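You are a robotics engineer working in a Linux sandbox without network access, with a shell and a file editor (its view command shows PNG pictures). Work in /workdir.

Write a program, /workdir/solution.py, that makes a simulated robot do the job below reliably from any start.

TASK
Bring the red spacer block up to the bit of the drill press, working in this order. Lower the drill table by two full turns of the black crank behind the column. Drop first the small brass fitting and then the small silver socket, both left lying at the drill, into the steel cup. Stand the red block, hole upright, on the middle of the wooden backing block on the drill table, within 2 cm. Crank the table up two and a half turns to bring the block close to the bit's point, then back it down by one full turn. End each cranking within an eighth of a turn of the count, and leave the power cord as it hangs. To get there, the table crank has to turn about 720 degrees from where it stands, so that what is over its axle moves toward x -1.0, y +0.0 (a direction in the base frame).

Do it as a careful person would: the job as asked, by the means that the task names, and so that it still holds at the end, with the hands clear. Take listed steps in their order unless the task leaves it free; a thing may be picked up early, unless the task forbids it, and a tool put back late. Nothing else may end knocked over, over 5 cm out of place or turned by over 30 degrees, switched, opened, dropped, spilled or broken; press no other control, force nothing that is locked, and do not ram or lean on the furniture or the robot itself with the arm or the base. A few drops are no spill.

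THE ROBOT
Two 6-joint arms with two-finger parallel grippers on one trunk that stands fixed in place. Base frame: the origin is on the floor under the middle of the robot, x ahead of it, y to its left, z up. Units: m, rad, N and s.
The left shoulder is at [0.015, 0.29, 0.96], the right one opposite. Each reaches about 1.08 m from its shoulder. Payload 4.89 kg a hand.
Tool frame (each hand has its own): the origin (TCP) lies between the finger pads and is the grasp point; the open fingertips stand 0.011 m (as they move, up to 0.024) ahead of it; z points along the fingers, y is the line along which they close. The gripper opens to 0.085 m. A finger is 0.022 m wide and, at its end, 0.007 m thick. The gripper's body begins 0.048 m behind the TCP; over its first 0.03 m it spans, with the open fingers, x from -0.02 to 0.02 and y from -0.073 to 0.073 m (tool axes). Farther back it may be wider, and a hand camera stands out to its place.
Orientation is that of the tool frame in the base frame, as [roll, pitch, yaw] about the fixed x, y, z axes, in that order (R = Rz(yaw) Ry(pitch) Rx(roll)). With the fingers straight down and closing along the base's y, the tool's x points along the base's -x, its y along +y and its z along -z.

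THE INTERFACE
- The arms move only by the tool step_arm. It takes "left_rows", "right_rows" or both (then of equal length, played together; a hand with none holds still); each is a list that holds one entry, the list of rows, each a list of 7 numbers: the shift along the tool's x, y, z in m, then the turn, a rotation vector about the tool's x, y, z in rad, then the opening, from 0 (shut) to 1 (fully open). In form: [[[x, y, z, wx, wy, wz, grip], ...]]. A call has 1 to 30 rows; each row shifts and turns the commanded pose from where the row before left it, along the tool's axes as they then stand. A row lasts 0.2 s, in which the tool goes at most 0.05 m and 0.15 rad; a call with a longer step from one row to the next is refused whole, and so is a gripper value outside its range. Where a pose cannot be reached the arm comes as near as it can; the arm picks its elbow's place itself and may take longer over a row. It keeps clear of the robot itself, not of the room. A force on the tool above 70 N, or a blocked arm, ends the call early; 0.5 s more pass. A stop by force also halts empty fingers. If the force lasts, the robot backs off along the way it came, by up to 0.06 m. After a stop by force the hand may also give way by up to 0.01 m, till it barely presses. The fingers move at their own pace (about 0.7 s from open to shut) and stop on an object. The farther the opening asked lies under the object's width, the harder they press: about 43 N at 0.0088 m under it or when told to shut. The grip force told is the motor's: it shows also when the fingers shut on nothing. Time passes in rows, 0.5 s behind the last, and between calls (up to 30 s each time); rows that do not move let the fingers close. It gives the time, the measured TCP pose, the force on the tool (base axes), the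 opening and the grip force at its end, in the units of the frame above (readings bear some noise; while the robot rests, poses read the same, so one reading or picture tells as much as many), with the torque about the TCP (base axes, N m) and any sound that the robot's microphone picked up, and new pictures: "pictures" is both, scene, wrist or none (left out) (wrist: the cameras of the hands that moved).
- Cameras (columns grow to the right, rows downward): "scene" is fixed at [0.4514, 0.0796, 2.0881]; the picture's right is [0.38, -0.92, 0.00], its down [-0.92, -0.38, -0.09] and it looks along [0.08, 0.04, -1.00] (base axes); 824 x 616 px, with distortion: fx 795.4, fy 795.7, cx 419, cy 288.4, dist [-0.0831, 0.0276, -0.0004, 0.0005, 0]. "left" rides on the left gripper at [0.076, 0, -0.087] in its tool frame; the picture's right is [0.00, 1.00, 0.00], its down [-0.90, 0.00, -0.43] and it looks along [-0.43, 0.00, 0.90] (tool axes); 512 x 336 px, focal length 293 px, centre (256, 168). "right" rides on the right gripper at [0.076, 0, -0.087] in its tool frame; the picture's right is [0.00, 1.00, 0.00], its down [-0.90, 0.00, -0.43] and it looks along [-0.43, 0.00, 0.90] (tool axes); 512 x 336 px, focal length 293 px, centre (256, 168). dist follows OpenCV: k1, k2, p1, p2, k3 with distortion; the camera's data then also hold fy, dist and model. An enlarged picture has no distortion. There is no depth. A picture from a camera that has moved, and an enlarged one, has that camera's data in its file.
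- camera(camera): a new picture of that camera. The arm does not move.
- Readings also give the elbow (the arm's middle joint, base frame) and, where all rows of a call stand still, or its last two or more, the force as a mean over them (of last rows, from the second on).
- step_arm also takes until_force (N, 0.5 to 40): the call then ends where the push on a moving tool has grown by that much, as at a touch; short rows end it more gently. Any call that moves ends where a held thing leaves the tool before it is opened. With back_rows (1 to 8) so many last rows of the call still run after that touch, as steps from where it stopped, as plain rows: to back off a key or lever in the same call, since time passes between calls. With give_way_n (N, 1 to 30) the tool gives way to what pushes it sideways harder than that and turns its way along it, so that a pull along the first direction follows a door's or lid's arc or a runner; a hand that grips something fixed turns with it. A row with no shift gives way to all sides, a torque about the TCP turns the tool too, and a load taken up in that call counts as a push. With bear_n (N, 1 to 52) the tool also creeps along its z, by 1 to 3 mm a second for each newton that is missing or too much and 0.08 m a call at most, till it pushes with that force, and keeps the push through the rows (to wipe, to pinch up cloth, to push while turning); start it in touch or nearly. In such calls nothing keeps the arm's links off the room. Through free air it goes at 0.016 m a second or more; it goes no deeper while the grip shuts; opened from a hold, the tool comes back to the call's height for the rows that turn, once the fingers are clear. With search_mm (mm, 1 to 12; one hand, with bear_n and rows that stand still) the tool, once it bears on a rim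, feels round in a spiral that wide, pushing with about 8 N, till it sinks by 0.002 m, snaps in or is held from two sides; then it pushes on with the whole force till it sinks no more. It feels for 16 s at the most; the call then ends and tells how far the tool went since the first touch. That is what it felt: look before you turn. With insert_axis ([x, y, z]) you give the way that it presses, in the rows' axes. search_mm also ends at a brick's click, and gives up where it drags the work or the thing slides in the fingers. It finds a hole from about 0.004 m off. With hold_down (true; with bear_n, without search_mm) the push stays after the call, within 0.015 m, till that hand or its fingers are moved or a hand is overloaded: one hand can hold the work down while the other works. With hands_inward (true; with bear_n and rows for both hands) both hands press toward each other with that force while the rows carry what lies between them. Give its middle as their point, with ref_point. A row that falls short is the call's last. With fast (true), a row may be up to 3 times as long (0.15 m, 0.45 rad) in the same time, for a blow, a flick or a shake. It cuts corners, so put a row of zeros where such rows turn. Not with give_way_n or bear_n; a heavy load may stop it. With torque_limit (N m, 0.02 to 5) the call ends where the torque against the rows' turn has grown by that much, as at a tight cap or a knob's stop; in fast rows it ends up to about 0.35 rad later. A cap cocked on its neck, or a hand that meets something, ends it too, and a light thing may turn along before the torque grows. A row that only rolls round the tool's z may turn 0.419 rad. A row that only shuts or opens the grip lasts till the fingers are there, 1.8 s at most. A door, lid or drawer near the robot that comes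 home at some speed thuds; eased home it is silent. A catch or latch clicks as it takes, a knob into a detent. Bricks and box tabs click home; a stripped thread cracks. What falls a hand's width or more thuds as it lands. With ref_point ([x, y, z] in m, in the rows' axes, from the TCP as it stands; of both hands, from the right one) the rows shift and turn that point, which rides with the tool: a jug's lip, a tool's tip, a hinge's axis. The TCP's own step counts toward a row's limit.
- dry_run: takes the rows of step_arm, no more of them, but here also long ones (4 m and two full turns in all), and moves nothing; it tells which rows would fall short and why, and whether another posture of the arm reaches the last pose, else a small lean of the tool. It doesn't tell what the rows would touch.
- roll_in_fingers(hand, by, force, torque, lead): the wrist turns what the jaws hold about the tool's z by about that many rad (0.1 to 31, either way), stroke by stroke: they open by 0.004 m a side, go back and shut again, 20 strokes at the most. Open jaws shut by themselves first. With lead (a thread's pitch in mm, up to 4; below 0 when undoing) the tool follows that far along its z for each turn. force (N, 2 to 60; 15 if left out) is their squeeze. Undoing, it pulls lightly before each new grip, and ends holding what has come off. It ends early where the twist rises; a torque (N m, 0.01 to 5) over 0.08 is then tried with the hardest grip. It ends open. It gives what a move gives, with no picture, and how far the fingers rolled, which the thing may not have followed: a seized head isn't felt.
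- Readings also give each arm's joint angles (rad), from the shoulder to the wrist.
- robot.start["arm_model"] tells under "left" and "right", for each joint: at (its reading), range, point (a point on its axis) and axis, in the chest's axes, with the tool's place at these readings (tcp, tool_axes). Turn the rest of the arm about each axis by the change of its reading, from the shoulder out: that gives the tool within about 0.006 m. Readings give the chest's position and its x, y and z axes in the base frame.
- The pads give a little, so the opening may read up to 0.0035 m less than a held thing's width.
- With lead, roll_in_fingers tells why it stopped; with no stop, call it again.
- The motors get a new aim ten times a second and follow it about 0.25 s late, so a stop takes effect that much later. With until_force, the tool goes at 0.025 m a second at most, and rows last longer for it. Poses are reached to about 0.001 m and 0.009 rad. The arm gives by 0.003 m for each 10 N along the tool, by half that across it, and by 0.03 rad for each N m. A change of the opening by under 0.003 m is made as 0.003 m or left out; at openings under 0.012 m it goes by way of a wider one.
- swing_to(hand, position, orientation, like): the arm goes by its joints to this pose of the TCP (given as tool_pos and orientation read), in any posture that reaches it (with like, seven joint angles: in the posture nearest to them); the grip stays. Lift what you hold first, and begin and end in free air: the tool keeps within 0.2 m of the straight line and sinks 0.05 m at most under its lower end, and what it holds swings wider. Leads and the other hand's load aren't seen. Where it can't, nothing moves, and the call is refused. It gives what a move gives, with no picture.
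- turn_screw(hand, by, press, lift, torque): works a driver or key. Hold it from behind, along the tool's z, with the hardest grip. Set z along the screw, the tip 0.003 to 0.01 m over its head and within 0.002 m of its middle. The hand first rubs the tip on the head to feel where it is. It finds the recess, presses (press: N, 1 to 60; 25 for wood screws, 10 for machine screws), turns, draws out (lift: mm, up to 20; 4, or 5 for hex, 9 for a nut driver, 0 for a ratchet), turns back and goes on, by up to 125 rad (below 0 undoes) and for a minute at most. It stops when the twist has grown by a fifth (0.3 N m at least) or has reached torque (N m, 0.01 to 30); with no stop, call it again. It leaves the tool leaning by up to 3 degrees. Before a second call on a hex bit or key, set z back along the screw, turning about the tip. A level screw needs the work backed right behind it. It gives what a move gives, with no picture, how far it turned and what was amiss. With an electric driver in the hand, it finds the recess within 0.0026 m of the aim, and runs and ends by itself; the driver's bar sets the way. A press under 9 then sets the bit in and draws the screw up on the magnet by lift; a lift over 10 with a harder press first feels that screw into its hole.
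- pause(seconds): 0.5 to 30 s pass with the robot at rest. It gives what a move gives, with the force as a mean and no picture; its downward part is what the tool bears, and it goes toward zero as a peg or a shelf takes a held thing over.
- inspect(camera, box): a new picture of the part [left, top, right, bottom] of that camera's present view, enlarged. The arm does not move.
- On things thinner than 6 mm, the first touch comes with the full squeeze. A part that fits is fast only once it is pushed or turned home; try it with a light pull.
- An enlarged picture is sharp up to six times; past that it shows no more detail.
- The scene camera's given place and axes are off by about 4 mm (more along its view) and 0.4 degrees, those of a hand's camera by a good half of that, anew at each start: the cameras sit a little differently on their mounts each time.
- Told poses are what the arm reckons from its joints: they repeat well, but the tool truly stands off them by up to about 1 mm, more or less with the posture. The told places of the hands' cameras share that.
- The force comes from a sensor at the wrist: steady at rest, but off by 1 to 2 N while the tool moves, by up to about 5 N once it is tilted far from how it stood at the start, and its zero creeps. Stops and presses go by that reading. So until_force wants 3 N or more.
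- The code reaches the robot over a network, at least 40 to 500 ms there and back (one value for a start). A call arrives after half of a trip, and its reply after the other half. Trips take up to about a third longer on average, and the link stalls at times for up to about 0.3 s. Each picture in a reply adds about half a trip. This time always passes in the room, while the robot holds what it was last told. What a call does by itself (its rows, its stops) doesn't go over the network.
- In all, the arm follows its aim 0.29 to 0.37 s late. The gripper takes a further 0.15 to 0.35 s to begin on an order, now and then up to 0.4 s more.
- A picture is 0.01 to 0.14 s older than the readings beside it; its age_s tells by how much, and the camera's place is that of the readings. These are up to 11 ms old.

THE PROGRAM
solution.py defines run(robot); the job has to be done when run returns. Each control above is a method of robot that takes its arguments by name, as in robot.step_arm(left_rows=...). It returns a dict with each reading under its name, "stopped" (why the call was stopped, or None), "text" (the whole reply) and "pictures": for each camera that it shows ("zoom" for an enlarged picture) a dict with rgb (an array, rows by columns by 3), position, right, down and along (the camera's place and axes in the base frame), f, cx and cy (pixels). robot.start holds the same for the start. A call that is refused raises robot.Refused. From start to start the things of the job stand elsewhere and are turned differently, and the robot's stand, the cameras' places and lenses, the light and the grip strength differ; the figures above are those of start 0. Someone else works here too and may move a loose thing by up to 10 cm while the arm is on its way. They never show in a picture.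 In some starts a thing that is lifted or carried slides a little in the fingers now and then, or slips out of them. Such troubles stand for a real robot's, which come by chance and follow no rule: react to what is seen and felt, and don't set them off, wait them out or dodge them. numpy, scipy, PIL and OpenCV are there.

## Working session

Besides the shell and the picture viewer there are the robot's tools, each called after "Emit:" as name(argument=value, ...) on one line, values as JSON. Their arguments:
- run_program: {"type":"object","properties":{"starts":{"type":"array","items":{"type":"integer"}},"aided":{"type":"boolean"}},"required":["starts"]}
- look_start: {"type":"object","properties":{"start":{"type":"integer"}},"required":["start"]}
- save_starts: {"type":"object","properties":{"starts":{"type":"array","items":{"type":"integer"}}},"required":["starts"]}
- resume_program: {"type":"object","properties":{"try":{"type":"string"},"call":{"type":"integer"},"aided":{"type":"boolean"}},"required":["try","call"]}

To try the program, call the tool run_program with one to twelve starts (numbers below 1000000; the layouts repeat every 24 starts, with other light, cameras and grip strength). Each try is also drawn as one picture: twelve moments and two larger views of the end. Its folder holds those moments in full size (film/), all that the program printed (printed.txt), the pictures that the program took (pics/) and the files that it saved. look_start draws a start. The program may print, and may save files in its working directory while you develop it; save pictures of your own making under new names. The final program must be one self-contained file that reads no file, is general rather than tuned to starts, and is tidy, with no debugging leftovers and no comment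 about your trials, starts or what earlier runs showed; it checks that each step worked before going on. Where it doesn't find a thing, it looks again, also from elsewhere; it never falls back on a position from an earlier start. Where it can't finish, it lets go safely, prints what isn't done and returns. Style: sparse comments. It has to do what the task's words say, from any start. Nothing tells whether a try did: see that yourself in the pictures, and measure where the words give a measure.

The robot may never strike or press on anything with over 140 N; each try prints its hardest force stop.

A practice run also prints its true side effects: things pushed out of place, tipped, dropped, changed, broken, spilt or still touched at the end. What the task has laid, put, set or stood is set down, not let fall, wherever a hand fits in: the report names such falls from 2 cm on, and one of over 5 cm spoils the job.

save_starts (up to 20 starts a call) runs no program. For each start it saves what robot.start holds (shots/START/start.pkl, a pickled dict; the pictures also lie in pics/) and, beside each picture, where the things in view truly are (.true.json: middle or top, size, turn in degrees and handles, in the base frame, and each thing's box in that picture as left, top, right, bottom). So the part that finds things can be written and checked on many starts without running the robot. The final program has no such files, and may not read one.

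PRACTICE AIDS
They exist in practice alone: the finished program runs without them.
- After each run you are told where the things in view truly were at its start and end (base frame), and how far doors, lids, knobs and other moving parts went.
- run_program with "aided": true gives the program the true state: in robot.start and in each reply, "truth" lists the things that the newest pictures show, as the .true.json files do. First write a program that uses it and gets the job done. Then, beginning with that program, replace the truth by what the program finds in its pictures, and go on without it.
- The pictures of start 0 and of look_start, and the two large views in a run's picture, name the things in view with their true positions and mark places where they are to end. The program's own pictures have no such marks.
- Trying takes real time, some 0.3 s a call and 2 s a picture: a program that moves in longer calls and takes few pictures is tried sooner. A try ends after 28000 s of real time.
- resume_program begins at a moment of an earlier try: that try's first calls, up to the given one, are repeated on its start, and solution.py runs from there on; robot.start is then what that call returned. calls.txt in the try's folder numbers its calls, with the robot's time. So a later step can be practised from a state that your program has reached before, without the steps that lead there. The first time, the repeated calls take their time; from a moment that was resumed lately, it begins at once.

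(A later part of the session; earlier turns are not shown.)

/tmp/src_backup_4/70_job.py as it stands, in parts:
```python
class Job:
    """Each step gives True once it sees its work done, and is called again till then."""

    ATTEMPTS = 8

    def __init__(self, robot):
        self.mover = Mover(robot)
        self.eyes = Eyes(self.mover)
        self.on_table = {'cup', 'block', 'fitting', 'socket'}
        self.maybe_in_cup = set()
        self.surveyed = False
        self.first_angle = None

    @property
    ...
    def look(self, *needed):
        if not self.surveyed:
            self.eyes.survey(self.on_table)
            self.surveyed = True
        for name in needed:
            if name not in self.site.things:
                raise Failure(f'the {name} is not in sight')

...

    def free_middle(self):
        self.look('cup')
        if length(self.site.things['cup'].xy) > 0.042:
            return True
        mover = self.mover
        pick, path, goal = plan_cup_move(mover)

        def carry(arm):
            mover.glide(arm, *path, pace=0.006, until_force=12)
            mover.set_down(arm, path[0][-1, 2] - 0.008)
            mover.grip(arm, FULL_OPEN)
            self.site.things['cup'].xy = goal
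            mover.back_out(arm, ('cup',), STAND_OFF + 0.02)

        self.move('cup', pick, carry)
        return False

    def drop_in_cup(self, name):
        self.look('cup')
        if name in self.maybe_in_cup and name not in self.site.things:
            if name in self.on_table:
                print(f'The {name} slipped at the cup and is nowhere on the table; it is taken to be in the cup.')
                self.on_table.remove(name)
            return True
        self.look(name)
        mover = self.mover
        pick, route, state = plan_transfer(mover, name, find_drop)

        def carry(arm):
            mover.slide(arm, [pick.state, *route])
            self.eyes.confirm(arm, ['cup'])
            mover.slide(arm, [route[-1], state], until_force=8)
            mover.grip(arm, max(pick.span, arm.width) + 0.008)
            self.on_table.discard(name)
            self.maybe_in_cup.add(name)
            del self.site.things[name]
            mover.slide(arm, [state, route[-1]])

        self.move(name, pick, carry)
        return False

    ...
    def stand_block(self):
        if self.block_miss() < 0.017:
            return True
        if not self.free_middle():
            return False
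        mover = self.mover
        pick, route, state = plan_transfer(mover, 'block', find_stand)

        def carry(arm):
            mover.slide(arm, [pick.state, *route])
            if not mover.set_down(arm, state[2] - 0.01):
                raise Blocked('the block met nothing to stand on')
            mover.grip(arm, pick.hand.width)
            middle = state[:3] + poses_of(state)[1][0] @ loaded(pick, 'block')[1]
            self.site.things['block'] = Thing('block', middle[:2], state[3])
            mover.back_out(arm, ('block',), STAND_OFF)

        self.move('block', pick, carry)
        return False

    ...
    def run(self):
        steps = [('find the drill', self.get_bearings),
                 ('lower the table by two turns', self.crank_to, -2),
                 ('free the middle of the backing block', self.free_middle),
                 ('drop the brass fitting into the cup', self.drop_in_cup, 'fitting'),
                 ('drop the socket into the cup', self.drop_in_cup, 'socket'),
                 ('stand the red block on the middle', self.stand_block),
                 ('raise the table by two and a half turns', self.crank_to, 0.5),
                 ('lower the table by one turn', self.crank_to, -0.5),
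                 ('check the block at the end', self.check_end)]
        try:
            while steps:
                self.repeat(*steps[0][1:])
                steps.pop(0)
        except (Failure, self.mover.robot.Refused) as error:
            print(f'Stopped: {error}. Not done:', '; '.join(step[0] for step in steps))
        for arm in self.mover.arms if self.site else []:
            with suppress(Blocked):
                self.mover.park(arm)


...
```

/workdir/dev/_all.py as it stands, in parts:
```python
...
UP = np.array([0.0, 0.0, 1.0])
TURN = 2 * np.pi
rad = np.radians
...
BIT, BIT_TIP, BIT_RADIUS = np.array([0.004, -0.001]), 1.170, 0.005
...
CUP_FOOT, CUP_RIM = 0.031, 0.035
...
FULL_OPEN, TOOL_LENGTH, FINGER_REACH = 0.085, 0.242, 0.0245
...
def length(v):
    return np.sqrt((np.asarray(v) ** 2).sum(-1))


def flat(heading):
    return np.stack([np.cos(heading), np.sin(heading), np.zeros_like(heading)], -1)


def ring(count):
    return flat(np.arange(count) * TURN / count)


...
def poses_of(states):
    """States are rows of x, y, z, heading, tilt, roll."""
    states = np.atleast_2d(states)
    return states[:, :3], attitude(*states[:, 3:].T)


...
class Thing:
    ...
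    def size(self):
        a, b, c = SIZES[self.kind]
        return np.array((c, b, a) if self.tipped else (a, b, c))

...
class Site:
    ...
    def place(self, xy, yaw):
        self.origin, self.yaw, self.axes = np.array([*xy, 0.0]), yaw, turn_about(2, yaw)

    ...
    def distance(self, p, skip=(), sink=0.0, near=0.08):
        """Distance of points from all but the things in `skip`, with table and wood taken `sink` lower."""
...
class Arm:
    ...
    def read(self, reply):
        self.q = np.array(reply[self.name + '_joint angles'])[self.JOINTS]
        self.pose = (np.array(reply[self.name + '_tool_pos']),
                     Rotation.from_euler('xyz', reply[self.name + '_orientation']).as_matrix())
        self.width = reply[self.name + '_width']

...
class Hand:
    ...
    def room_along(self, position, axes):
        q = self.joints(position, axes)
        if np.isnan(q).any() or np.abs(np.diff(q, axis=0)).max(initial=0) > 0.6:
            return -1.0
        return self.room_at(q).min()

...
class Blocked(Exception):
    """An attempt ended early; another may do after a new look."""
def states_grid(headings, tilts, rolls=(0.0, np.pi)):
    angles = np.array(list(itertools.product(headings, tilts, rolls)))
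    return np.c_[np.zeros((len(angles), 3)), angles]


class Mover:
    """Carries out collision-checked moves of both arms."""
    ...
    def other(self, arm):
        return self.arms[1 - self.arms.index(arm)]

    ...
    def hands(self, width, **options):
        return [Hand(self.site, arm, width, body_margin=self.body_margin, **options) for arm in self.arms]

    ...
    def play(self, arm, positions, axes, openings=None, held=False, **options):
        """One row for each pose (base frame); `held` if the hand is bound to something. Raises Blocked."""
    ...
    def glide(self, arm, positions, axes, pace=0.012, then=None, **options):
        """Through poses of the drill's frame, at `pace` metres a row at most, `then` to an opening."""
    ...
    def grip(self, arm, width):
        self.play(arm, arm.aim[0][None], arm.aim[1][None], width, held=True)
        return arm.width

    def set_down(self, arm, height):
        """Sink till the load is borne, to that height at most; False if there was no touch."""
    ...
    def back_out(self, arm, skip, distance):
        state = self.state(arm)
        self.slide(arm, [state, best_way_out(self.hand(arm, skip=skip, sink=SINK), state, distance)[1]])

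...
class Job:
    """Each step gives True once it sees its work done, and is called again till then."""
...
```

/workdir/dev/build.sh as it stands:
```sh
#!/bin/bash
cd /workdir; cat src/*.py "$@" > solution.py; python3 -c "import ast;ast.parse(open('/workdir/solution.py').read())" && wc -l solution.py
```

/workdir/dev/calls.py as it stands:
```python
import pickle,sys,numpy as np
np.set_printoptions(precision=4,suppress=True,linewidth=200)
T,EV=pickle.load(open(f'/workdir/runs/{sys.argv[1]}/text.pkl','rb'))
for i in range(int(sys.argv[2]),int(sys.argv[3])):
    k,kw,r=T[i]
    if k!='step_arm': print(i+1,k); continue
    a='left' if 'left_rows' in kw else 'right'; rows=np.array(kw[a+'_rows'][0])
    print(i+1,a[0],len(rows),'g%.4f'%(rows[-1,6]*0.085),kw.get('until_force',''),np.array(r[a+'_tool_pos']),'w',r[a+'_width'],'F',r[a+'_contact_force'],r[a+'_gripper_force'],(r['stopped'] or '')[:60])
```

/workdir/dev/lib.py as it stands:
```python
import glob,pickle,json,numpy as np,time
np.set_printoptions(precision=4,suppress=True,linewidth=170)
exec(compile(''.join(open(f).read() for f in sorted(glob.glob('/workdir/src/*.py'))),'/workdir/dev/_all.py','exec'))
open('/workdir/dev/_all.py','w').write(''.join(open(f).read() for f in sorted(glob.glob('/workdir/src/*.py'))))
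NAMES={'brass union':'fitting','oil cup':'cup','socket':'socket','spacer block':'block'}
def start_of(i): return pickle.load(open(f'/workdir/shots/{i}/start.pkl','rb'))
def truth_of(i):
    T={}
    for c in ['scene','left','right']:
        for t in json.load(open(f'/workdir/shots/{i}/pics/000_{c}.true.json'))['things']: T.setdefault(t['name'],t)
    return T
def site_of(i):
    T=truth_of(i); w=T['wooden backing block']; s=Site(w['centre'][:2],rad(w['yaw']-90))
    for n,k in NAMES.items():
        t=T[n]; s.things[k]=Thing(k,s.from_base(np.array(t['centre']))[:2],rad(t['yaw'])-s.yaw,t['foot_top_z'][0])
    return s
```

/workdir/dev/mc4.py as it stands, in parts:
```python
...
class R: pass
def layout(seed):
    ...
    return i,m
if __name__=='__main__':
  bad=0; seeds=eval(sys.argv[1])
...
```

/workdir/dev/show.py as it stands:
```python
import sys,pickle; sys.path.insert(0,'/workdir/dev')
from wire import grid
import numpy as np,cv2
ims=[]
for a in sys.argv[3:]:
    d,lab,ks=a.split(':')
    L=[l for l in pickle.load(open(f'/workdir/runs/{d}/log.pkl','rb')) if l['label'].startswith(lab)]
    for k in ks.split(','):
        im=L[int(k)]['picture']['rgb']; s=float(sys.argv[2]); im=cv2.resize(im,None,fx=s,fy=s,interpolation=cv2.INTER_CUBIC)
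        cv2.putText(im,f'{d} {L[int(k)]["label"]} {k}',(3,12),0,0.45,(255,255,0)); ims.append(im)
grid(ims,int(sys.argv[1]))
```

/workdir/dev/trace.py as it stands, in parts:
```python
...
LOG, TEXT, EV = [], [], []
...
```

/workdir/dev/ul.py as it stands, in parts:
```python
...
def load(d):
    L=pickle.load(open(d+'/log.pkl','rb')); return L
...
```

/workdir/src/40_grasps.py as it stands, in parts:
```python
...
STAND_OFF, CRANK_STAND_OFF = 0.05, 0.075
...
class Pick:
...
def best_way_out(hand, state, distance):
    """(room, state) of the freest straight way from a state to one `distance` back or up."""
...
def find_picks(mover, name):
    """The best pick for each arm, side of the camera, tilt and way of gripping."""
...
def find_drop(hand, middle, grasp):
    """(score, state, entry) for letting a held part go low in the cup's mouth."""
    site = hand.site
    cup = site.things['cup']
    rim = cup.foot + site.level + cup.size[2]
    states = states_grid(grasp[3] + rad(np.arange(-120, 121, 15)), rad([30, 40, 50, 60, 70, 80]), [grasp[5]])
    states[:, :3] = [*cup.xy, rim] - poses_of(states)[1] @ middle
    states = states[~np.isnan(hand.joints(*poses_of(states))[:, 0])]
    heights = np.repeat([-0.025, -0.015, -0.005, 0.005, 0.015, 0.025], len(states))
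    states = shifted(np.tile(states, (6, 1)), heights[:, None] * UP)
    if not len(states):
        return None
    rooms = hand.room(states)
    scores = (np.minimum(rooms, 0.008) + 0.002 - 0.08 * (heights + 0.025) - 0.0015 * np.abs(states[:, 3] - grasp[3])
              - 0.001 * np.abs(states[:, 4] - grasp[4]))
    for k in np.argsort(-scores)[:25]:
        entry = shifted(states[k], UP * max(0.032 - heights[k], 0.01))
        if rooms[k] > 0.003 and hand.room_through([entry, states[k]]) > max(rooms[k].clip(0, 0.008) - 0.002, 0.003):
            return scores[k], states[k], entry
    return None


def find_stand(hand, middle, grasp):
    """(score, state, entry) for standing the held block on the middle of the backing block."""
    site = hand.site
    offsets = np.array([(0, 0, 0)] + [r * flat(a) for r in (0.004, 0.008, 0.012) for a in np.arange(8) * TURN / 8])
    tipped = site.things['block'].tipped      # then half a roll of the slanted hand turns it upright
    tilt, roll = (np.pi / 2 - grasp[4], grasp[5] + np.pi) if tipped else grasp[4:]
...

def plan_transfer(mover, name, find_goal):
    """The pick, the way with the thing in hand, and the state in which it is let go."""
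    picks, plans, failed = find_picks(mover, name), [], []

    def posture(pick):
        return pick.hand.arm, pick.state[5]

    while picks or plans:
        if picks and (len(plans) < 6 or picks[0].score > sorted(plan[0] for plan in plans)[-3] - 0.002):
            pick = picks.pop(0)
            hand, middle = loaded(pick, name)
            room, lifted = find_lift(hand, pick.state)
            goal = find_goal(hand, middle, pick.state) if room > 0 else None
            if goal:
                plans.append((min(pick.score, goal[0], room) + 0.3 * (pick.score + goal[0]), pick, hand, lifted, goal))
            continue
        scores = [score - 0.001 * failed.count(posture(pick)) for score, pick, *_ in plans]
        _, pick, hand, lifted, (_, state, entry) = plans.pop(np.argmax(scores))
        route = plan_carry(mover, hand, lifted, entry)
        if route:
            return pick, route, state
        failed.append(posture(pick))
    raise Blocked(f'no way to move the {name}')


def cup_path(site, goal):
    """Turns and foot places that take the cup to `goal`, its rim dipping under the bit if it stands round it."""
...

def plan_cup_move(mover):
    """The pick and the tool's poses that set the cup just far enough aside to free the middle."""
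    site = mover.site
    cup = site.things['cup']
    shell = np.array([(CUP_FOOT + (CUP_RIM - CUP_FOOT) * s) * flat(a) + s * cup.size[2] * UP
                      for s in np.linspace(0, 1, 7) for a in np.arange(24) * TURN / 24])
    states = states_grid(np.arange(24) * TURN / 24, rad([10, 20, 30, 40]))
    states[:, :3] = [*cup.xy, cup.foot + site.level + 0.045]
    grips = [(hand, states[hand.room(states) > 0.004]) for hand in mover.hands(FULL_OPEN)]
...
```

```bash
cd /workdir && pkill -f mc4.py; cp dev/o1.txt dev/mc4_a.txt; cp dev/o2.txt dev/mc4_b.txt; tail -qn1 dev/o1.txt dev/o2.txt; rm -rf /tmp/src_backup_5; cp -r src /tmp/src_backup_5; dev/build.sh; python3 - <<'E'
def sub(f,a,b):
    s=open(f).read(); assert s.count(a)==1,(f,a,s.count(a)); open(f,'w').write(s.replace(a,b))
f='src/40_grasps.py'
sub(f,'''def plan_transfer(mover, name, find_goal):
    """The pick, the way with the thing in hand, and the state in which it is let go."""
    picks, plans, failed = find_picks(mover, name), [], []
''','''def plan_transfer(mover, name):
    """The pick, the way with the thing in hand and the state in which it is let go; or None."""
    find_goal = find_stand if name == 'block' else find_drop
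    picks, plans, failed = find_picks(mover, name), [], []
''')
sub(f,'''    raise Blocked(f'no way to move the {name}')
''','''    return None


def plan_in_turn(mover, names):
    """Plans for as many of the things as can be moved one after the other."""
    things, plans = mover.site.things, []
    mover.site.things = dict(things)
    for name in names:
        plan = plan_transfer(mover, name)
        if plan is None:
            break
        plans.append(plan)
        del mover.site.things[name]
    mover.site.things = things
    return plans
''')
s=open(f).read()
a=s.index("def plan_cup_move(")
s=s[:a]+'''def plan_cup_move(mover, goal):
    """The pick and the tool's poses that take the cup to `goal`; or None."""
    site = mover.site
    cup = site.things['cup']
    shell = np.array([(CUP_FOOT + (CUP_RIM - CUP_FOOT) * s) * flat(a) + s * cup.size[2] * UP
                      for s in np.linspace(0, 1, 7) for a in np.arange(24) * TURN / 24])
    turns, feet = cup_path(site, goal)
    clear = site.distance(feet[:, None] + shell @ turns.transpose(0, 2, 1), ('cup',), 0.02).min(1)
    if clear.min() < min(0.004, clear[0] - 0.001):
        return None
    states = states_grid(np.arange(24) * TURN / 24, rad([10, 20, 30, 40]))
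    states[:, :3] = [*cup.xy, cup.foot + site.level + 0.045]
    options = []
    for hand in mover.hands(FULL_OPEN):
        for state in states[hand.room(states) > 0.003]:
            position, axes = poses_of(state)
            path = feet + turns @ (position[0] - feet[0]), turns @ axes[0]
            room = replace(hand, width=0.068, skip=('cup',)).room_along(path[0][::3], path[1][::3])
            if room > 0.004:
                options.append((min(room, 0.012) - 0.001 * (state[5] > 0), hand, state, path))
    for score, hand, state, path in sorted(options, key=lambda option: -option[0])[:10]:
        room, entry = best_way_out(hand, state, STAND_OFF + 0.02)
        if room > 0.003:
            return Pick(score, hand, state, entry, 0.067), path
    return None


def plan_room(mover, names, possible, home):
    """(goal, pick, path) for the cup, near its home, that lets more than `possible` things be moved; or None."""
    things = mover.site.things
    cup, best, tried = things['cup'], None, [things['cup'].xy]
    goals = np.concatenate([home + shift * ring(24)[:, :2] for shift in (0.015, 0.022, 0.03, 0.038, 0.045)])
    goals = goals[(np.abs(goals) < (0.056, 0.08)).all(1) & (length(goals - BIT) > 0.044)]
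    for goal in goals[np.argsort(2 * np.maximum(length(goals - home), 0.03) - length(goals))]:
        move = plan_cup_move(mover, goal) if length(np.array(tried) - goal).min() > 0.012 else None
        if move is None:
            continue
        tried.append(goal)
        things['cup'] = replace(cup, xy=goal)
        count = len(plan_in_turn(mover, names))
        things['cup'] = cup
        if count > possible:
            possible, best = count, (goal, *move)
        if possible == len(names):
            break
    return best
'''
open(f,'w').write(s)

f='src/70_job.py'
s=open(f).read()
a=s.index("    def free_middle("); b=s.index("    def drop_in_cup(")
s=s[:a]+'''    def shift_cup(self, goal, pick, path):
        mover = self.mover

        def carry(arm):
            mover.glide(arm, *path, pace=0.006, until_force=12)
            mover.set_down(arm, path[0][-1, 2] - 0.008)
            mover.grip(arm, FULL_OPEN)
            self.site.things['cup'].xy = goal
            mover.back_out(arm, ('cup',), STAND_OFF + 0.02)

        self.move('cup', pick, carry)

    def plan(self, name):
        """The plan for moving a thing; None if the cup was in the way of it or a later one and was set aside."""
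        self.look('cup', name)
        things = self.site.things
        if length(things['cup'].xy - self.cup_home) > 0.05:
            self.cup_home = things['cup'].xy
        names = [each for each in self.ORDER[self.ORDER.index(name):] if each in things]
        plans = plan_in_turn(self.mover, names)
        shift = plan_room(self.mover, names, len(plans), self.cup_home) if len(plans) < len(names) else None
        if shift:
            self.shift_cup(*shift)
            return None
        if not plans:
            raise Blocked(f'no way to move the {name}')
        return plans[0]

'''+s[b:]
open(f,'w').write(s)
sub(f,"""    ATTEMPTS = 8
""","""    ATTEMPTS = 8
    ORDER = ('fitting', 'socket', 'block')
""")
sub(f,"""        self.on_table = {'cup', 'block', 'fitting', 'socket'}
""","""        self.on_table = {'cup', *self.ORDER}
        self.cup_home = np.inf
""")
sub(f,"""        self.look(name)
        mover = self.mover
        pick, route, state = plan_transfer(mover, name, find_drop)
""","""        mover, plan = self.mover, self.plan(name)
        if plan is None:
            return False
        pick, route, state = plan
""")
sub(f,"""        if not self.free_middle():
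            return False
        mover = self.mover
        pick, route, state = plan_transfer(mover, 'block', find_stand)
""","""        mover, plan = self.mover, self.plan('block')
        if plan is None:
            return False
        pick, route, state = plan
""")
sub(f,"""                 ('free the middle of the backing block', self.free_middle),
""","")
s=open('dev/mc4.py').read()
a=s.index("if __name__")
s=s[:a]+'''def play(m):
    s=m.site; home=s.things['cup'].xy; names=['fitting','socket','block']; log=[]
    while names:
        plans=plan_in_turn(m,names)
        if len(plans)==len(names): return True,log,plans
        sh=plan_room(m,names,len(plans),home)
        if sh: s.things['cup'].xy=sh[0]; log.append((names[0],(1000*sh[0]).round().tolist(),round(1000*length(sh[0]-home)))); continue
        if not plans: return False,log+[names[0]+(':nopick' if not find_picks(m,names[0]) else ':noway')],None
        del s.things[names.pop(0)]
if __name__=='__main__':
  bad=0; seeds=eval(sys.argv[1])
  for seed in seeds:
    i,m=layout(seed); s=m.site; desc={k[0]:(t.xy*1000).round().astype(int).tolist()+[round(np.degrees(t.yaw))%180]*(k=='fitting') for k,t in s.things.items() if k not in('wood','block')}
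    t=time.time(); ok,log,_=play(m); bad+=not ok
    if log: print(seed,'ok ' if ok else 'BAD','stand',i,desc,log,'%.0fs'%(time.time()-t),flush=True)
  print('bad',bad,'of',len(seeds))
'''
open('dev/mc4.py','w').write(s)
E
(OMP_NUM_THREADS=1 nohup python3 dev/mc4.py "[51,64,68,5,12,34,37,47,55,58,59]" > dev/o1.txt 2>&1 &) ; (OMP_NUM_THREADS=1 nohup python3 dev/mc4.py "[87,90,96,63,66,95,98,105,108,118,131]" > dev/o2.txt 2>&1 &); sleep 560; cat dev/o1.txt dev/o2.txt
```

```text
76 stand 13 {'c': [-42, -25], 's': [9, 82], 'f': [51, 74, 86]} ['block:noway']
155 stand 2 {'c': [-25, 35], 's': [-58, -58], 'f': [61, 36, 22]} ['block:noway']
1741 solution.py
51 ok  stand 9 {'c': [21, 40], 's': [39, -50], 'f': [32, -14, 177]} [('fitting', [42.0, 61.0], 30)] 42s
64 ok  stand 12 {'c': [13, 44], 's': [49, -73], 'f': [-62, 81, 21]} [('fitting', [21.0, 73.0], 30)] 43s
68 ok  stand 11 {'c': [19, 21], 's': [-46, 44], 'f': [6, -33, 1]} [('fitting', [40.0, 42.0], 30)] 59s
5 ok  stand 16 {'c': [-44, -14], 's': [-13, -80], 'f': [69, 27, 84]} [('fitting', [-39.0, -36.0], 22), ('block', [-52.0, -43.0], 30)] 82s
12 ok  stand 14 {'c': [-31, -44], 's': [-53, 70], 'f': [-69, 7, 38]} [('fitting', [-46.0, -70.0], 30)] 46s
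34 ok  stand 1 {'c': [-1, 44], 's': [53, 70], 'f': [36, -57, 133]} [('fitting', [-27.0, 59.0], 30)] 75s
37 ok  stand 3 {'c': [-43, 32], 's': [-60, -56], 'f': [48, 35, 88]} [('fitting', [-51.0, 61.0], 30)] 43s
47 ok  stand 2 {'c': [-3, -55], 's': [64, -32], 'f': [35, 52, 19]} [('fitting', [-24.0, -76.0], 30)] 30s
55 ok  stand 23 {'c': [-28, -37], 's': [-1, 45], 'f': [62, -76, 177]} [('fitting', [-43.0, -63.0], 30)] 37s
58 ok  stand 12 {'c': [-25, -40], 's': [48, -63], 'f': [61, 68, 162]} [('fitting', [-40.0, -66.0], 30)] 48s
59 ok  stand 18 {'c': [-38, -15], 's': [65, -70], 'f': [1, 53, 37]} [('fitting', [-53.0, -41.0], 30)] 39s
bad 0 of 11
87 ok  stand 14 {'c': [5, 3], 's': [-69, -80], 'f': [63, -30, 33]} [('fitting', [37.0, 35.0], 45)] 37s
90 ok  stand 15 {'c': [3, -9], 's': [27, -66], 'f': [-51, 59, 3]} [('fitting', [46.0, -21.0], 45)] 46s
96 BAD stand 19 {'c': [6, 1], 's': [64, 72], 'f': [43, -55, 49]} [('fitting', [6.0, 46.0], 45), 'socket:nopick'] 33s
63 ok  stand 10 {'c': [-30, -45], 's': [68, -1], 'f': [39, -21, 137]} [('fitting', [-45.0, -71.0], 30)] 27s
66 ok  stand 22 {'c': [-43, 21], 's': [40, 5], 'f': [32, -48, 120]} [('fitting', [-50.0, 49.0], 30)] 38s
95 BAD stand 10 {'c': [-8, -1], 's': [-47, 49], 'f': [44, 10, 96]} [('fitting', [-46.0, -1.0], 38), 'block:noway'] 161s
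98 ok  stand 8 {'c': [-43, -28], 's': [23, 12], 'f': [-13, 80, 134]} [('fitting', [-50.0, -57.0], 30)] 44s
105 ok  stand 6 {'c': [-40, 3], 's': [-14, -52], 'f': [40, 41, 38]} [('fitting', [-55.0, 29.0], 30)] 25s
108 ok  stand 0 {'c': [-38, -19], 's': [54, -10], 'f': [-52, 88, 67]} [('fitting', [-53.0, -45.0], 30)] 49s
118 ok  stand 9 {'c': [-22, -39], 's': [59, -11], 'f': [-59, 53, 65]} [('fitting', [-37.0, -65.0], 30)] 50s
131 ok  stand 11 {'c': [4, -48], 's': [-58, 85], 'f': [11, 24, 137]} [('fitting', [4.0, -78.0], 30)] 39s
bad 2 of 11
```

```bash
cd /workdir && cat > dev/mc3.py <<'E'
exec(open('/workdir/dev/mc4.py').read().split("if __name__")[0])
N=int(sys.argv[2]); rng=np.random.default_rng(int(sys.argv[3]) if len(sys.argv)>3 else 1)
for i in eval(sys.argv[1]):
    st=[]
    for n in range(N):
        r=R(); r.start=start_of(i); m=Mover(r); m.rng=rng; s=m.site=site_of(i); s.crank=-2*TURN; m.active=m.arms[rng.integers(2)]
        s.place(s.origin[:2]+rng.normal(size=2)*0.001,s.yaw+rng.normal()*0.003)
        for k,t in s.things.items():
            if k!='wood': t.xy=t.xy+rng.normal(size=2)*0.0013; t.yaw+=rng.normal()*rad(4 if k=='fitting' else 2)
        t=time.time(); ok,log,plans=play(m)
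        if log: print('  ',i,n,ok,log,flush=True)
        if ok: st.append([1000*p[0].score for p in plans][-3:]+[t-time.time()]) if len(plans)==3 else None
    print(i,np.min(st,0).round(1),flush=True)
E
(OMP_NUM_THREADS=1 nohup python3 dev/mc3.py "[22,22,3,6,12,18,14,15,9,10,16,23]" 3 > dev/o1.txt 2>&1 &) ; (OMP_NUM_THREADS=1 nohup python3 dev/mc3.py "[0,1,2,4,5,7,8,11,13,17,19,20,21]" 3 > dev/o2.txt 2>&1 &); cat > dev/inject2.py <<'E'


_plan_in_turn, _plan = plan_in_turn, Job.plan
INJ = {}


def plan(self, name):
    self.look('cup', name)
    if 'first' not in INJ:
        INJ['first'] = self.site.things['cup'].xy.copy()
        INJ['when'] = 'block' if round(self.site.origin[0] * 20 - 0.4) % 2 else 'fitting'
    INJ['name'] = name
    before = self.site.things['cup'].xy.copy()
    out = _plan(self, name)
    if out is None:
        print(f'#{len(TEXT)} cup shifted before {name}', (1000 * before).round(), (1000 * self.site.things['cup'].xy).round())
    return out


def plan_in_turn(mover, names):
    if INJ['name'] == INJ['when'] and length(mover.site.things['cup'].xy - INJ['first']) < 0.02:
        return []
    return _plan_in_turn(mover, names)


Job.plan = plan
E
sleep 560; cat dev/o1.txt dev/o2.txt
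```

```text
   22 0 True [('fitting', [38.0, -37.0], 30)]
   22 1 True [('fitting', [38.0, -35.0], 30)]
   22 2 True [('fitting', [38.0, -37.0], 30)]
22 [  6.3   9.8  10.5 -50.3]
   22 0 True [('fitting', [38.0, -37.0], 30)]
   22 1 True [('fitting', [36.0, -39.0], 30)]
   22 2 True [('fitting', [35.0, -38.0], 30)]
22 [  5.7  10.3  11.  -35.4]
3 [  0.9  10.   10.  -19.3]
6 [  9.8  11.   10.  -20.1]
12 [ 10.5  11.   10.  -27.2]
18 [  7.2   9.8  10.3 -23.3]
14 [ 10.3  10.3   9.5 -18.9]
0 [ 10.   10.5  10.8 -13. ]
1 [ 10.   10.5  10.8 -10.6]
2 [  6.9  10.5  10.8 -13.6]
4 [  9.3  10.8  10.3 -14. ]
5 [  9.   10.   10.8 -11.2]
7 [10.  10.  10.8 -9.4]
8 [  9.3  10.5  10.8 -16. ]
11 [  7.8  10.8  10.8 -12.7]
13 [ 10.3  10.   10.8 -12.4]
17 [  7.8   9.8  10.8 -13.5]
19 [  9.   10.8  10.8 -12.4]
20 [ 10.5  10.5  10.8 -15.6]
21 [  9.5  10.5  10.8 -17.8]
```

```bash
cd /workdir && timeout 400 bash -c 'while pgrep -f "dev/mc3.p[y]" >/dev/null; do sleep 5; done'; tail -n 5 dev/o1.txt; dev/build.sh dev/trace.py dev/inject2.py
```

```text
15 [  8.3  10.5   9.5 -18.9]
9 [  9.   11.   10.  -24.9]
10 [  7.3   9.   10.3 -20.1]
16 [  7.8  10.   10.3 -12.9]
23 [  5.9   8.8  10.3 -12.7]
1883 solution.py
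```

Emit:
run_program(starts=[334,333,315,318,330,328,335,319])

```text
start 334: the program ran to its end; ended at 884 s after 365 calls; force stops 0; side effects: none; picture: runs/017_start334/film.png
truly, at the start (base frame, m): table crank middle [0.804, 0.305, 1.013], turned to -0.0 degrees (shut -2160.0, open 720.0); brass union middle [0.877, 0.046, 1.138], turned 157.0 degrees; oil cup middle [0.836, -0.056, 1.169], turned -119.0 degrees; socket middle [0.752, -0.108, 1.145], turned -110.0 degrees; spacer block middle [0.695, -0.011, 1.106], turned 90.0 degrees; wooden backing block middle [0.82, -0.04, 1.112], turned 90.0 degrees; drill chuck middle [0.824, -0.041, 1.331], turned to 0.0 degrees (shut 0.0, open 360.0)
truly, at the end (base frame, m): table crank middle [0.804, 0.305, 1.12], turned to -179.7 degrees (shut -2160.0, open 720.0); brass union middle [0.862, -0.082, 1.135], turned -137.0 degrees; oil cup middle [0.856, -0.078, 1.162], turned -118.0 degrees; socket middle [0.85, -0.07, 1.138], turned -56.0 degrees; spacer block middle [0.814, -0.036, 1.137], turned 46.0 degrees; wooden backing block middle [0.82, -0.04, 1.105], turned 90.0 degrees
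truly, parts that move: table crank turns from -2160 (shut) to 720 (open) degrees: -0 at the start, -719.3 to 177.6 on the way, -179.7 at the end; drill chuck turns from 0 (shut) to 360 (open) degrees: 0 at the start, 0 to 0 on the way, 0 at the end; drill table slides from -90 (shut) to 30 (open) mm: -0 at the start, -30 to 7.4 on the way, -7.5 at the end; drill feed handle turns from 0 (shut) to 150 (open) degrees: -0 at the start, -0 to -0 on the way, -0 at the end
#116 cup shifted before fitting [ 17. -16.] [ 38. -37.]
stand_block miss 5; check_end miss 5; strokes 48 maxF [ 9. 17.  5.]

start 333: the program ran to its end; ended at 729 s after 263 calls; force stops 0; side effects: none; picture: runs/017_start333/film.png
truly, at the start (base frame, m): table crank middle [0.754, 0.305, 1.013], turned to -0.0 degrees (shut -2160.0, open 720.0); brass union middle [0.827, -0.087, 1.138], turned -134.0 degrees; oil cup middle [0.822, 0.035, 1.169], turned 90.0 degrees; socket middle [0.74, -0.016, 1.145], turned -123.0 degrees; spacer block middle [0.645, -0.011, 1.106], turned 90.0 degrees; wooden backing block middle [0.77, -0.04, 1.112], turned 90.0 degrees; drill chuck middle [0.774, -0.041, 1.331], turned to 0.0 degrees (shut 0.0, open 360.0)
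truly, at the end (base frame, m): table crank middle [0.753, 0.305, 0.983], turned to -718.8 degrees (shut -2160.0, open 720.0); brass union middle [0.819, 0.024, 1.112], turned 176.0 degrees; oil cup middle [0.82, 0.028, 1.139], turned 89.0 degrees; socket middle [0.832, 0.024, 1.134], turned -144.0 degrees; spacer block middle [0.645, -0.011, 1.076], turned 90.0 degrees; wooden backing block middle [0.77, -0.04, 1.083], turned 90.0 degrees
truly, parts that move: table crank turns from -2160 (shut) to 720 (open) degrees: -0 at the start, -718.8 to -0 on the way, -718.8 at the end; drill chuck turns from 0 (shut) to 360 (open) degrees: 0 at the start, 0 to 0 on the way, 0 at the end; drill table slides from -90 (shut) to 30 (open) mm: -0 at the start, -30 to -0 on the way, -30 at the end
#152 stand_block[]: no way to move the block
#167 stand_block[]: no way to move the block
#182 stand_block[]: no way to move the block
#199 stand_block[]: no way to move the block
#216 stand_block[]: no way to move the block
#231 stand_block[]: no way to move the block
#246 stand_block[]: no way to move the block
#261 stand_block[]: no way to move the block
Stopped: no way to move the block. Not done: stand the red block on the middle; raise the table by two and a half turns; lower the table by one turn; check the block at the end
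strokes 13 maxF [ 9. 11.  3.]

start 315: the program ran to its end; ended at 587 s after 221 calls; force stops 0; side effects: none; picture: runs/017_start315/film.png
truly, at the start (base frame, m): table crank middle [0.804, 0.355, 1.013], turned to -0.0 degrees (shut -2160.0, open 720.0); brass union middle [0.853, -0.01, 1.138], turned -2.0 degrees; oil cup middle [0.857, 0.061, 1.169], turned 61.0 degrees; socket middle [0.8, -0.017, 1.145], turned -10.0 degrees; spacer block middle [0.695, 0.039, 1.106], turned 90.0 degrees; wooden backing block middle [0.82, 0.01, 1.112], turned 90.0 degrees
truly, at the end (base frame, m): table crank middle [0.803, 0.355, 0.983], turned to -718.7 degrees (shut -2160.0, open 720.0); brass union middle [0.853, -0.01, 1.108], turned -2.0 degrees; oil cup middle [0.857, 0.061, 1.139], turned 61.0 degrees; socket middle [0.8, -0.017, 1.116], turned -10.0 degrees; spacer block middle [0.695, 0.039, 1.076], turned 90.0 degrees; wooden backing block middle [0.82, 0.01, 1.083], turned 90.0 degrees
truly, parts that move: table crank turns from -2160 (shut) to 720 (open) degrees: -0 at the start, -718.7 to -0 on the way, -718.7 at the end; drill chuck turns from 0 (shut) to 360 (open) degrees: 0 at the start, 0 to 0 on the way, 0 at the end; drill table slides from -90 (shut) to 30 (open) mm: -0 at the start, -29.9 to -0 on the way, -29.9 at the end
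#100 drop_in_cup['fitting']: no way to move the fitting
#117 drop_in_cup['fitting']: no way to move the fitting
#134 drop_in_cup['fitting']: no way to move the fitting
#151 drop_in_cup['fitting']: no way to move the fitting
#168 drop_in_cup['fitting']: no way to move the fitting
#185 drop_in_cup['fitting']: no way to move the fitting
#202 drop_in_cup['fitting']: no way to move the fitting
#219 drop_in_cup['fitting']: no way to move the fitting
Stopped: no way to move the fitting. Not done: drop the brass fitting into the cup; drop the socket into the cup; stand the red block on the middle; raise the table by two and a half turns; lower the table by one turn; check the block at the end
strokes 17 maxF [ 9. 12.  7.]

start 318: the program ran to its end; ended at 971 s after 396 calls; force stops 0; side effects: none; picture: runs/017_start318/film.png
truly, at the start (base frame, m): table crank middle [0.704, 0.355, 1.013], turned to -0.0 degrees (shut -2160.0, open 720.0); brass union middle [0.713, -0.045, 1.138], turned 37.0 degrees; oil cup middle [0.739, 0.062, 1.169], turned 103.0 degrees; socket middle [0.665, 0.03, 1.145], turned -180.0 degrees; spacer block middle [0.595, 0.039, 1.106], turned 90.0 degrees; wooden backing block middle [0.72, 0.01, 1.112], turned 90.0 degrees; drill chuck middle [0.724, 0.009, 1.331], turned to 0.0 degrees (shut 0.0, open 360.0)
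truly, at the end (base frame, m): table crank middle [0.703, 0.355, 1.12], turned to -181.2 degrees (shut -2160.0, open 720.0); brass union middle [0.772, 0.082, 1.135], turned -12.0 degrees; oil cup middle [0.77, 0.073, 1.162], turned 102.0 degrees; socket middle [0.768, 0.063, 1.142], turned 179.0 degrees; spacer block middle [0.72, 0.01, 1.136], turned 90.0 degrees; wooden backing block middle [0.72, 0.01, 1.105], turned 90.0 degrees
truly, parts that move: table crank turns from -2160 (shut) to 720 (open) degrees: -0 at the start, -721 to 176.9 on the way, -181.2 at the end; drill chuck turns from 0 (shut) to 360 (open) degrees: 0 at the start, 0 to 0 on the way, 0 at the end; drill table slides from -90 (shut) to 30 (open) mm: -0 at the start, -30 to 7.4 on the way, -7.6 at the end; drill feed handle turns from 0 (shut) to 150 (open) degrees: -0 at the start, -0 to -0 on the way, -0 at the end
#111 cup shifted before fitting [21. 53.] [42. 74.]
#139 cup shifted before fitting [26. 48.] [49. 61.]
stand_block miss 1; check_end miss 1; strokes 48 maxF [10. 20.  3.]

start 330: the program ran to its end; ended at 913 s after 411 calls; force stops 0; side effects: none; picture: runs/017_start330/film.png
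truly, at the start (base frame, m): table crank middle [0.654, 0.305, 1.013], turned to -0.0 degrees (shut -2160.0, open 720.0); brass union middle [0.617, -0.072, 1.138], turned 33.0 degrees; oil cup middle [0.711, -0.09, 1.169], turned -66.0 degrees; socket middle [0.636, -0.117, 1.145], turned 25.0 degrees; spacer block middle [0.545, -0.011, 1.106], turned 90.0 degrees; wooden backing block middle [0.67, -0.04, 1.112], turned 90.0 degrees; drill chuck middle [0.674, -0.041, 1.331], turned to 0.0 degrees (shut 0.0, open 360.0); drill quill middle [0.688, -0.048, 1.441], slid to -0.0 (shut 0.0, open 0.09)
truly, at the end (base frame, m): table crank middle [0.655, 0.305, 1.12], turned to -179.2 degrees (shut -2160.0, open 720.0); brass union middle [0.711, -0.117, 1.135], turned 72.0 degrees; oil cup middle [0.72, -0.119, 1.162], turned -67.0 degrees; socket middle [0.729, -0.123, 1.142], turned 5.0 degrees; spacer block middle [0.67, -0.042, 1.137], turned 91.0 degrees; wooden backing block middle [0.67, -0.04, 1.105], turned 90.0 degrees
truly, parts that move: table crank turns from -2160 (shut) to 720 (open) degrees: -0 at the start, -719.5 to 177.4 on the way, -179.2 at the end; drill chuck turns from 0 (shut) to 360 (open) degrees: 0 at the start, 0 to 0 on the way, 0 at the end; drill quill slides from 0 (shut) to 90 (open) mm: -0 at the start, -0 to -0 on the way, -0 at the end; drill feed handle turns from 0 (shut) to 150 (open) degrees: -0 at the start, -0 to -0 on the way, -0 at the end; drill table slides from -90 (shut) to 30 (open) mm: -0 at the start, -30 to 7.4 on the way, -7.5 at the end
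#188 cup shifted before block [ 43. -49.] [ 50. -78.]
stand_block miss 2; check_end miss 2; strokes 71 maxF [ 7. 18.  4.]

start 328: the program ran to its end; ended at 989 s after 428 calls; force stops 0; side effects: none; picture: runs/017_start328/film.png
truly, at the start (base frame, m): table crank middle [0.247, 1.173, 1.013], turned to -0.0 degrees (shut -2160.0, open 720.0); brass union middle [0.554, 0.968, 1.138], turned -61.0 degrees; oil cup middle [0.485, 1.022, 1.169], turned -119.0 degrees; socket middle [0.457, 0.89, 1.145], turned 173.0 degrees; spacer block middle [0.393, 0.872, 1.106], turned 135.0 degrees; wooden backing block middle [0.502, 0.94, 1.112], turned 135.0 degrees
truly, at the end (base frame, m): table crank middle [0.247, 1.173, 1.12], turned to -179.7 degrees (shut -2160.0, open 720.0); brass union middle [0.459, 1.006, 1.135], turned -174.0 degrees; oil cup middle [0.46, 1.008, 1.162], turned -118.0 degrees; socket middle [0.462, 1.02, 1.152], turned 174.0 degrees; spacer block middle [0.501, 0.94, 1.137], turned 137.0 degrees; wooden backing block middle [0.502, 0.94, 1.105], turned 135.0 degrees
truly, parts that move: table crank turns from -2160 (shut) to 720 (open) degrees: -0 at the start, -720.2 to 176.7 on the way, -179.7 at the end; drill chuck turns from 0 (shut) to 360 (open) degrees: 0 at the start, 0 to 0 on the way, 0 at the end; drill quill slides from 0 (shut) to 90 (open) mm: -0 at the start, -0 to -0 on the way, -0 at the end; drill table slides from -90 (shut) to 30 (open) mm: -0 at the start, -30 to 7.4 on the way, -7.5 at the end; belt guard lid turns from 0 (shut) to 100 (open) degrees: -0 at the start, -0 to -0 on the way, -0 at the end; drill feed handle turns from 0 (shut) to 150 (open) degrees: -0 at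 the start, -0 to -0 on the way, -0 at the end
#131 cup shifted before fitting [47. 71.] [18. 78.]
stand_block miss 2; check_end miss 2; strokes 75 maxF [14. 20.  6.]

start 335: the program ran to its end; ended at 848 s after 311 calls; force stops 0; side effects: none; picture: runs/017_start335/film.png
truly, at the start (base frame, m): table crank middle [0.714, -0.282, 1.013], turned to -0.0 degrees (shut -2160.0, open 720.0); brass union middle [0.478, -0.522, 1.138], turned 17.0 degrees; oil cup middle [0.571, -0.521, 1.169], turned 45.0 degrees; socket middle [0.434, -0.556, 1.145], turned 104.0 degrees; spacer block middle [0.413, -0.429, 1.106], turned 45.0 degrees; wooden backing block middle [0.481, -0.537, 1.112], turned 45.0 degrees; drill chuck middle [0.483, -0.541, 1.331], turned to 0.0 degrees (shut 0.0, open 360.0); drill table middle [0.56, -0.472, 1.041], slid to -0.0 (shut -0.09, open 0.03)
truly, at the end (base frame, m): table crank middle [0.713, -0.281, 0.983], turned to -719.2 degrees (shut -2160.0, open 720.0); oil cup middle [0.571, -0.522, 1.139], turned 45.0 degrees; socket middle [0.567, -0.535, 1.116], turned 92.0 degrees; spacer block middle [0.413, -0.429, 1.076], turned 45.0 degrees; wooden backing block middle [0.481, -0.537, 1.083], turned 45.0 degrees
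truly, parts that move: table crank turns from -2160 (shut) to 720 (open) degrees: -0 at the start, -719.2 to -0 on the way, -719.2 at the end; drill chuck turns from 0 (shut) to 360 (open) degrees: 0 at the start, 0 to 0 on the way, 0 at the end; drill table slides from -90 (shut) to 30 (open) mm: -0 at the start, -30 to -0 on the way, -30 at the end; drill feed handle turns from 0 (shut) to 150 (open) degrees: -0 at the start, -0 to -0 on the way, -0 at the end
#191 stand_block[]: no way to move the block
#207 stand_block[]: no way to move the block
#225 stand_block[]: no way to move the block
#243 stand_block[]: no way to move the block
#259 stand_block[]: no way to move the block
#275 stand_block[]: no way to move the block
#293 stand_block[]: no way to move the block
#309 stand_block[]: no way to move the block
Stopped: no way to move the block. Not done: stand the red block on the middle; raise the table by two and a half turns; lower the table by one turn; check the block at the end
strokes 26 maxF [10. 14.  6.]

start 319: the program ran to its end; ended at 1088 s after 410 calls; force stops 0; side effects: none; picture: runs/017_start319/film.png
truly, at the start (base frame, m): table crank middle [0.854, 0.305, 1.013], turned to -0.0 degrees (shut -2160.0, open 720.0); brass union middle [0.812, 0.025, 1.138], turned 152.0 degrees; oil cup middle [0.911, 0.025, 1.169], turned 59.0 degrees; socket middle [0.836, -0.075, 1.145], turned 11.0 degrees; spacer block middle [0.745, -0.011, 1.106], turned 90.0 degrees; wooden backing block middle [0.87, -0.04, 1.112], turned 90.0 degrees
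truly, at the end (base frame, m): table crank middle [0.854, 0.305, 1.12], turned to -180.1 degrees (shut -2160.0, open 720.0); brass union middle [0.886, 0.026, 1.135], turned -171.0 degrees; oil cup middle [0.885, 0.033, 1.162], turned 62.0 degrees; socket middle [0.884, 0.046, 1.138], turned -67.0 degrees; spacer block middle [0.864, -0.042, 1.136], turned 117.0 degrees; wooden backing block middle [0.87, -0.04, 1.105], turned 90.0 degrees
truly, parts that move: table crank turns from -2160 (shut) to 720 (open) degrees: -0 at the start, -725.2 to 176.4 on the way, -180.1 at the end; drill chuck turns from 0 (shut) to 360 (open) degrees: 0 at the start, 0 to 0 on the way, 0 at the end; drill table slides from -90 (shut) to 30 (open) mm: -0 at the start, -30.2 to 7.3 on the way, -7.5 at the end; drill feed handle turns from 0 (shut) to 150 (open) degrees: -0 at the start, -0 to -0 on the way, -0 at the end
#183 stand_block[]: stopped in row 10 (right hand): the force on the tool changed by as mu
#213 cup shifted before block [44. 66.] [14. 73.]
stand_block miss 5; check_end miss 5; strokes 48 maxF [11. 20.  2.]
```

```bash
cd /workdir; python3 dev/calls.py 017_start318 101 113; echo; python3 dev/calls.py 017_start319 174 184; echo;  python3 dev/calls.py 017_start319 203 214; python3 - <<'E'
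import pickle
for d in('318','319'):
    L=pickle.load(open(f'/workdir/runs/017_start{d}/log.pkl','rb')); print([(i,l['call']) for i,l in enumerate([l for l in L if l['label']=='confirm'])],[(i,l['call']) for i,l in enumerate([l for l in L if l['label']=='survey'])])
E
```

```text
102 l 23 g0.0850  [0.3059 0.5148 1.2578] w 0.0852 F [0.4, -0.1, 0.1] 0.1 
103 dry_run
104 r 26 g0.0850  [0.6825 0.0781 1.1814] w 0.0852 F [-0.4, -1.6, -0.5] 0.1 
105 camera
106 r 6 g0.0850 8 [0.7413 0.0622 1.1461] w 0.0852 F [-0.4, -1.6, -0.2] 0.1 
107 r 1 g0.0550  [0.7411 0.0622 1.1464] w 0.0688 F [-0.6, -1.6, 0.8] 34.5 
108 r 10 g0.0550 12 [0.7611 0.0836 1.1503] w 0.0688 F [-0.6, -2.0, -1.7] 35.0 
109 r 5 g0.0550 4 [0.7611 0.0831 1.1464] w 0.0688 F [-0.1, -1.6, 0.1] 35.0 stopped in row 5 (right hand): the force on the tool changed
110 r 1 g0.0850  [0.7611 0.0831 1.1464] w 0.0852 F [0.0, -1.7, -0.9] 0.1 
111 r 6 g0.0850  [0.6973 0.1001 1.17  ] w 0.0852 F [0.0, -1.7, -1.4] 0.1 
112 dry_run
113 r 28 g0.0850  [0.6734 0.0608 1.1849] w 0.0852 F [0.2, -1.4, 1.0] 0.1 

175 camera
176 r 6 g0.0850 8 [0.9094 0.0275 1.1542] w 0.0852 F [3.9, 0.0, 4.3] 0.1 
177 r 1 g0.0550  [0.9093 0.0277 1.155 ] w 0.0688 F [3.8, -0.2, 4.5] 21.2 
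178 r 10 g0.0550 12 [0.8907 0.0312 1.1487] w 0.0672 F [3.8, -0.3, 2.8] 20.7 stopped in row 10 (right hand): the force on the tool change
179 r 7 g0.0550 12 [0.9112 0.0267 1.1528] w 0.0672 F [3.1, -0.8, 2.8] 20.5 
180 dry_run
181 r 28 g0.0550 4 [0.9079 0.0275 1.1588] w 0.0672 F [3.5, -0.4, 2.6] 20.5 stopped in row 12 (right hand): the arm was blocked (forearm
182 r 1 g0.0850  [0.9076 0.0269 1.158 ] w 0.0852 F [3.8, -0.3, 4.1] 0.1 
183 r 5 g0.0850  [0.8622 0.0376 1.1689] w 0.0852 F [3.9, -0.4, 3.9] 0.0 
184 dry_run

204 r 17 g0.0850  [ 0.7704 -0.1133  1.2692] w 0.0852 F [3.0, -0.2, 2.8] 0.0 
205 dry_run
206 r 17 g0.0850  [0.8478 0.0445 1.1692] w 0.0852 F [3.4, -0.1, 4.1] 0.0 
207 camera
208 r 6 g0.0850 8 [0.9112 0.0272 1.1524] w 0.0852 F [3.1, -0.4, 4.3] 0.0 
209 r 1 g0.0550  [0.9114 0.0265 1.1527] w 0.068 F [2.3, -0.4, 9.5] 20.2 
210 r 10 g0.0550 12 [0.8852 0.0326 1.1497] w 0.0676 F [6.5, -0.4, 12.9] 20.9 
211 r 5 g0.0550 4 [0.8843 0.0329 1.1486] w 0.0672 F [3.5, 0.0, 3.1] 20.9 stopped in row 4 (right hand): the force on the tool changed
212 r 1 g0.0850  [0.8842 0.0341 1.1492] w 0.0852 F [3.3, -0.3, 4.5] 0.2 
213 r 7 g0.0850  [0.8206 0.0521 1.1744] w 0.0852 F [3.4, -0.3, 4.3] 0.0 
214 dry_run
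[(0, 105), (1, 133), (2, 158), (3, 165), (4, 192), (5, 197), (6, 222)] [(0, 4), (1, 9), (2, 12), (3, 88), (4, 93), (5, 100), (6, 116), (7, 121), (8, 126), (9, 144), (10, 149), (11, 154), (12, 175), (13, 180), (14, 186), (15, 206), (16, 211), (17, 216), (18, 236), (19, 241), (20, 249), (21, 382), (22, 387), (23, 394)]
[(0, 104), (1, 109), (2, 138), (3, 143), (4, 175), (5, 207), (6, 236)] [(0, 4), (1, 9), (2, 14), (3, 88), (4, 93), (5, 100), (6, 121), (7, 126), (8, 132), (9, 155), (10, 160), (11, 168), (12, 190), (13, 195), (14, 200), (15, 220), (16, 225), (17, 230), (18, 250), (19, 255), (20, 263), (21, 396), (22, 401), (23, 408)]
```

```bash
cd /workdir && python3 - <<'E'
import pickle,numpy as np
T,_=pickle.load(open('/workdir/runs/017_start319/text.pkl','rb'))
for i in (173,175,177,179,180,182,205,207,209):
    k,kw,r=T[i]
    print(i+1,k,r['text'][:330].replace('\n',' | ') if k=='dry_run' or r.get('stopped') else '', r.get('right_joint angles'),r.get('right_elbow'),r.get('right_orientation'),r.get('right_ft_torque'))
E
OMP_NUM_THREADS=1 python3 dev/show.py 3 1 017_start318:confirm:0 017_start318:survey:4,7 017_start319:confirm:4,5 017_start319:survey:13; ls runs/017_start319/film; sed -n '176p;181p;210p' runs/017_start319/calls.txt
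```

```text
174 step_arm  [0.569, 0.878, 0.0, 0.866, 2.822, 2.334, -2.782] [0.3322, -0.238, 1.2321] [-3.131, -1.222, -0.269] [0.19, 0.66, -0.05]
176 step_arm  [0.51, 1.018, 0.0, 0.651, 2.782, 2.279, -2.82] [0.3719, -0.2381, 1.183] [-3.11, -1.228, -0.288] [0.14, 0.66, -0.12]
178 step_arm clock: 471.5 | left_tool_pos: [0.3224, 0.3978, 1.2572] | left_orientation: [-3.138, -0.001, -1.19] | left_contact_force: [-0.2, -0.1, 0.2] | left_ft_torque: [0.02, -0.02, 0.02] | left_width: 0.0852 | left_gripper_force: 0.1 | left_joint angles: [-0.45, -0.555, 0.0, 1.656, 1.105, 1.569, 1.499] | left_elbow: [-0.1382, 0.3159, 1.3211] | right_tool_p [0.525, 0.97, 0.0, 0.747, 2.812, 2.299, -2.813] [0.36, -0.238, 1.2001] [3.135, -1.222, -0.253] [0.17, 0.63, -0.08]
180 dry_run every row is in reach None None None None
181 step_arm clock: 477.5 | left_tool_pos: [0.322, 0.3979, 1.2573] | left_orientation: [-3.138, -0.001, -1.19] | left_contact_force: [-0.4, -0.5, -0.1] | left_ft_torque: [0.06, -0.05, 0.04] | left_width: 0.0852 | left_gripper_force: 0.2 | left_joint angles: [-0.45, -0.555, 0.0, 1.656, 1.105, 1.569, 1.499] | left_elbow: [-0.1382, 0.3159, 1.3211] | right_tool_p [0.51, 1.012, 0.0, 0.663, 2.817, 2.281, -2.824] [0.3711, -0.238, 1.1851] [-3.063, -1.248, -0.332] [0.15, 0.58, -0.05]
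183 step_arm  [0.552, 0.902, 0.0, 0.84, 2.859, 2.318, -2.798] [0.34, -0.2388, 1.2239] [-3.072, -1.243, -0.323] [0.17, 0.61, -0.06]
206 step_arm  [0.569, 0.878, 0.0, 0.866, 2.819, 2.337, -2.787] [0.331, -0.2378, 1.2322] [3.128, -1.22, -0.246] [0.15, 0.63, -0.08]
208 step_arm  [0.508, 1.023, 0.0, 0.646, 2.784, 2.279, -2.82] [0.3741, -0.2371, 1.1809] [-3.107, -1.231, -0.292] [0.16, 0.63, -0.02]
210 step_arm  [0.531, 0.956, 0.0, 0.768, 2.817, 2.3, -2.805] [0.356, -0.2381, 1.205] [-3.135, -1.22, -0.267] [0.2, 0.7, -0.08]
00_0s.png
01_45s.png
02_86s.png
03_136s.png
04_191s.png
05_273s.png
06_342s.png
07_477s.png
08_668s.png
09_824s.png
10_964s.png
11_1088s.png
176 466.7 s step_arm
181 477.5 s step_arm
210 561.1 s step_arm
```

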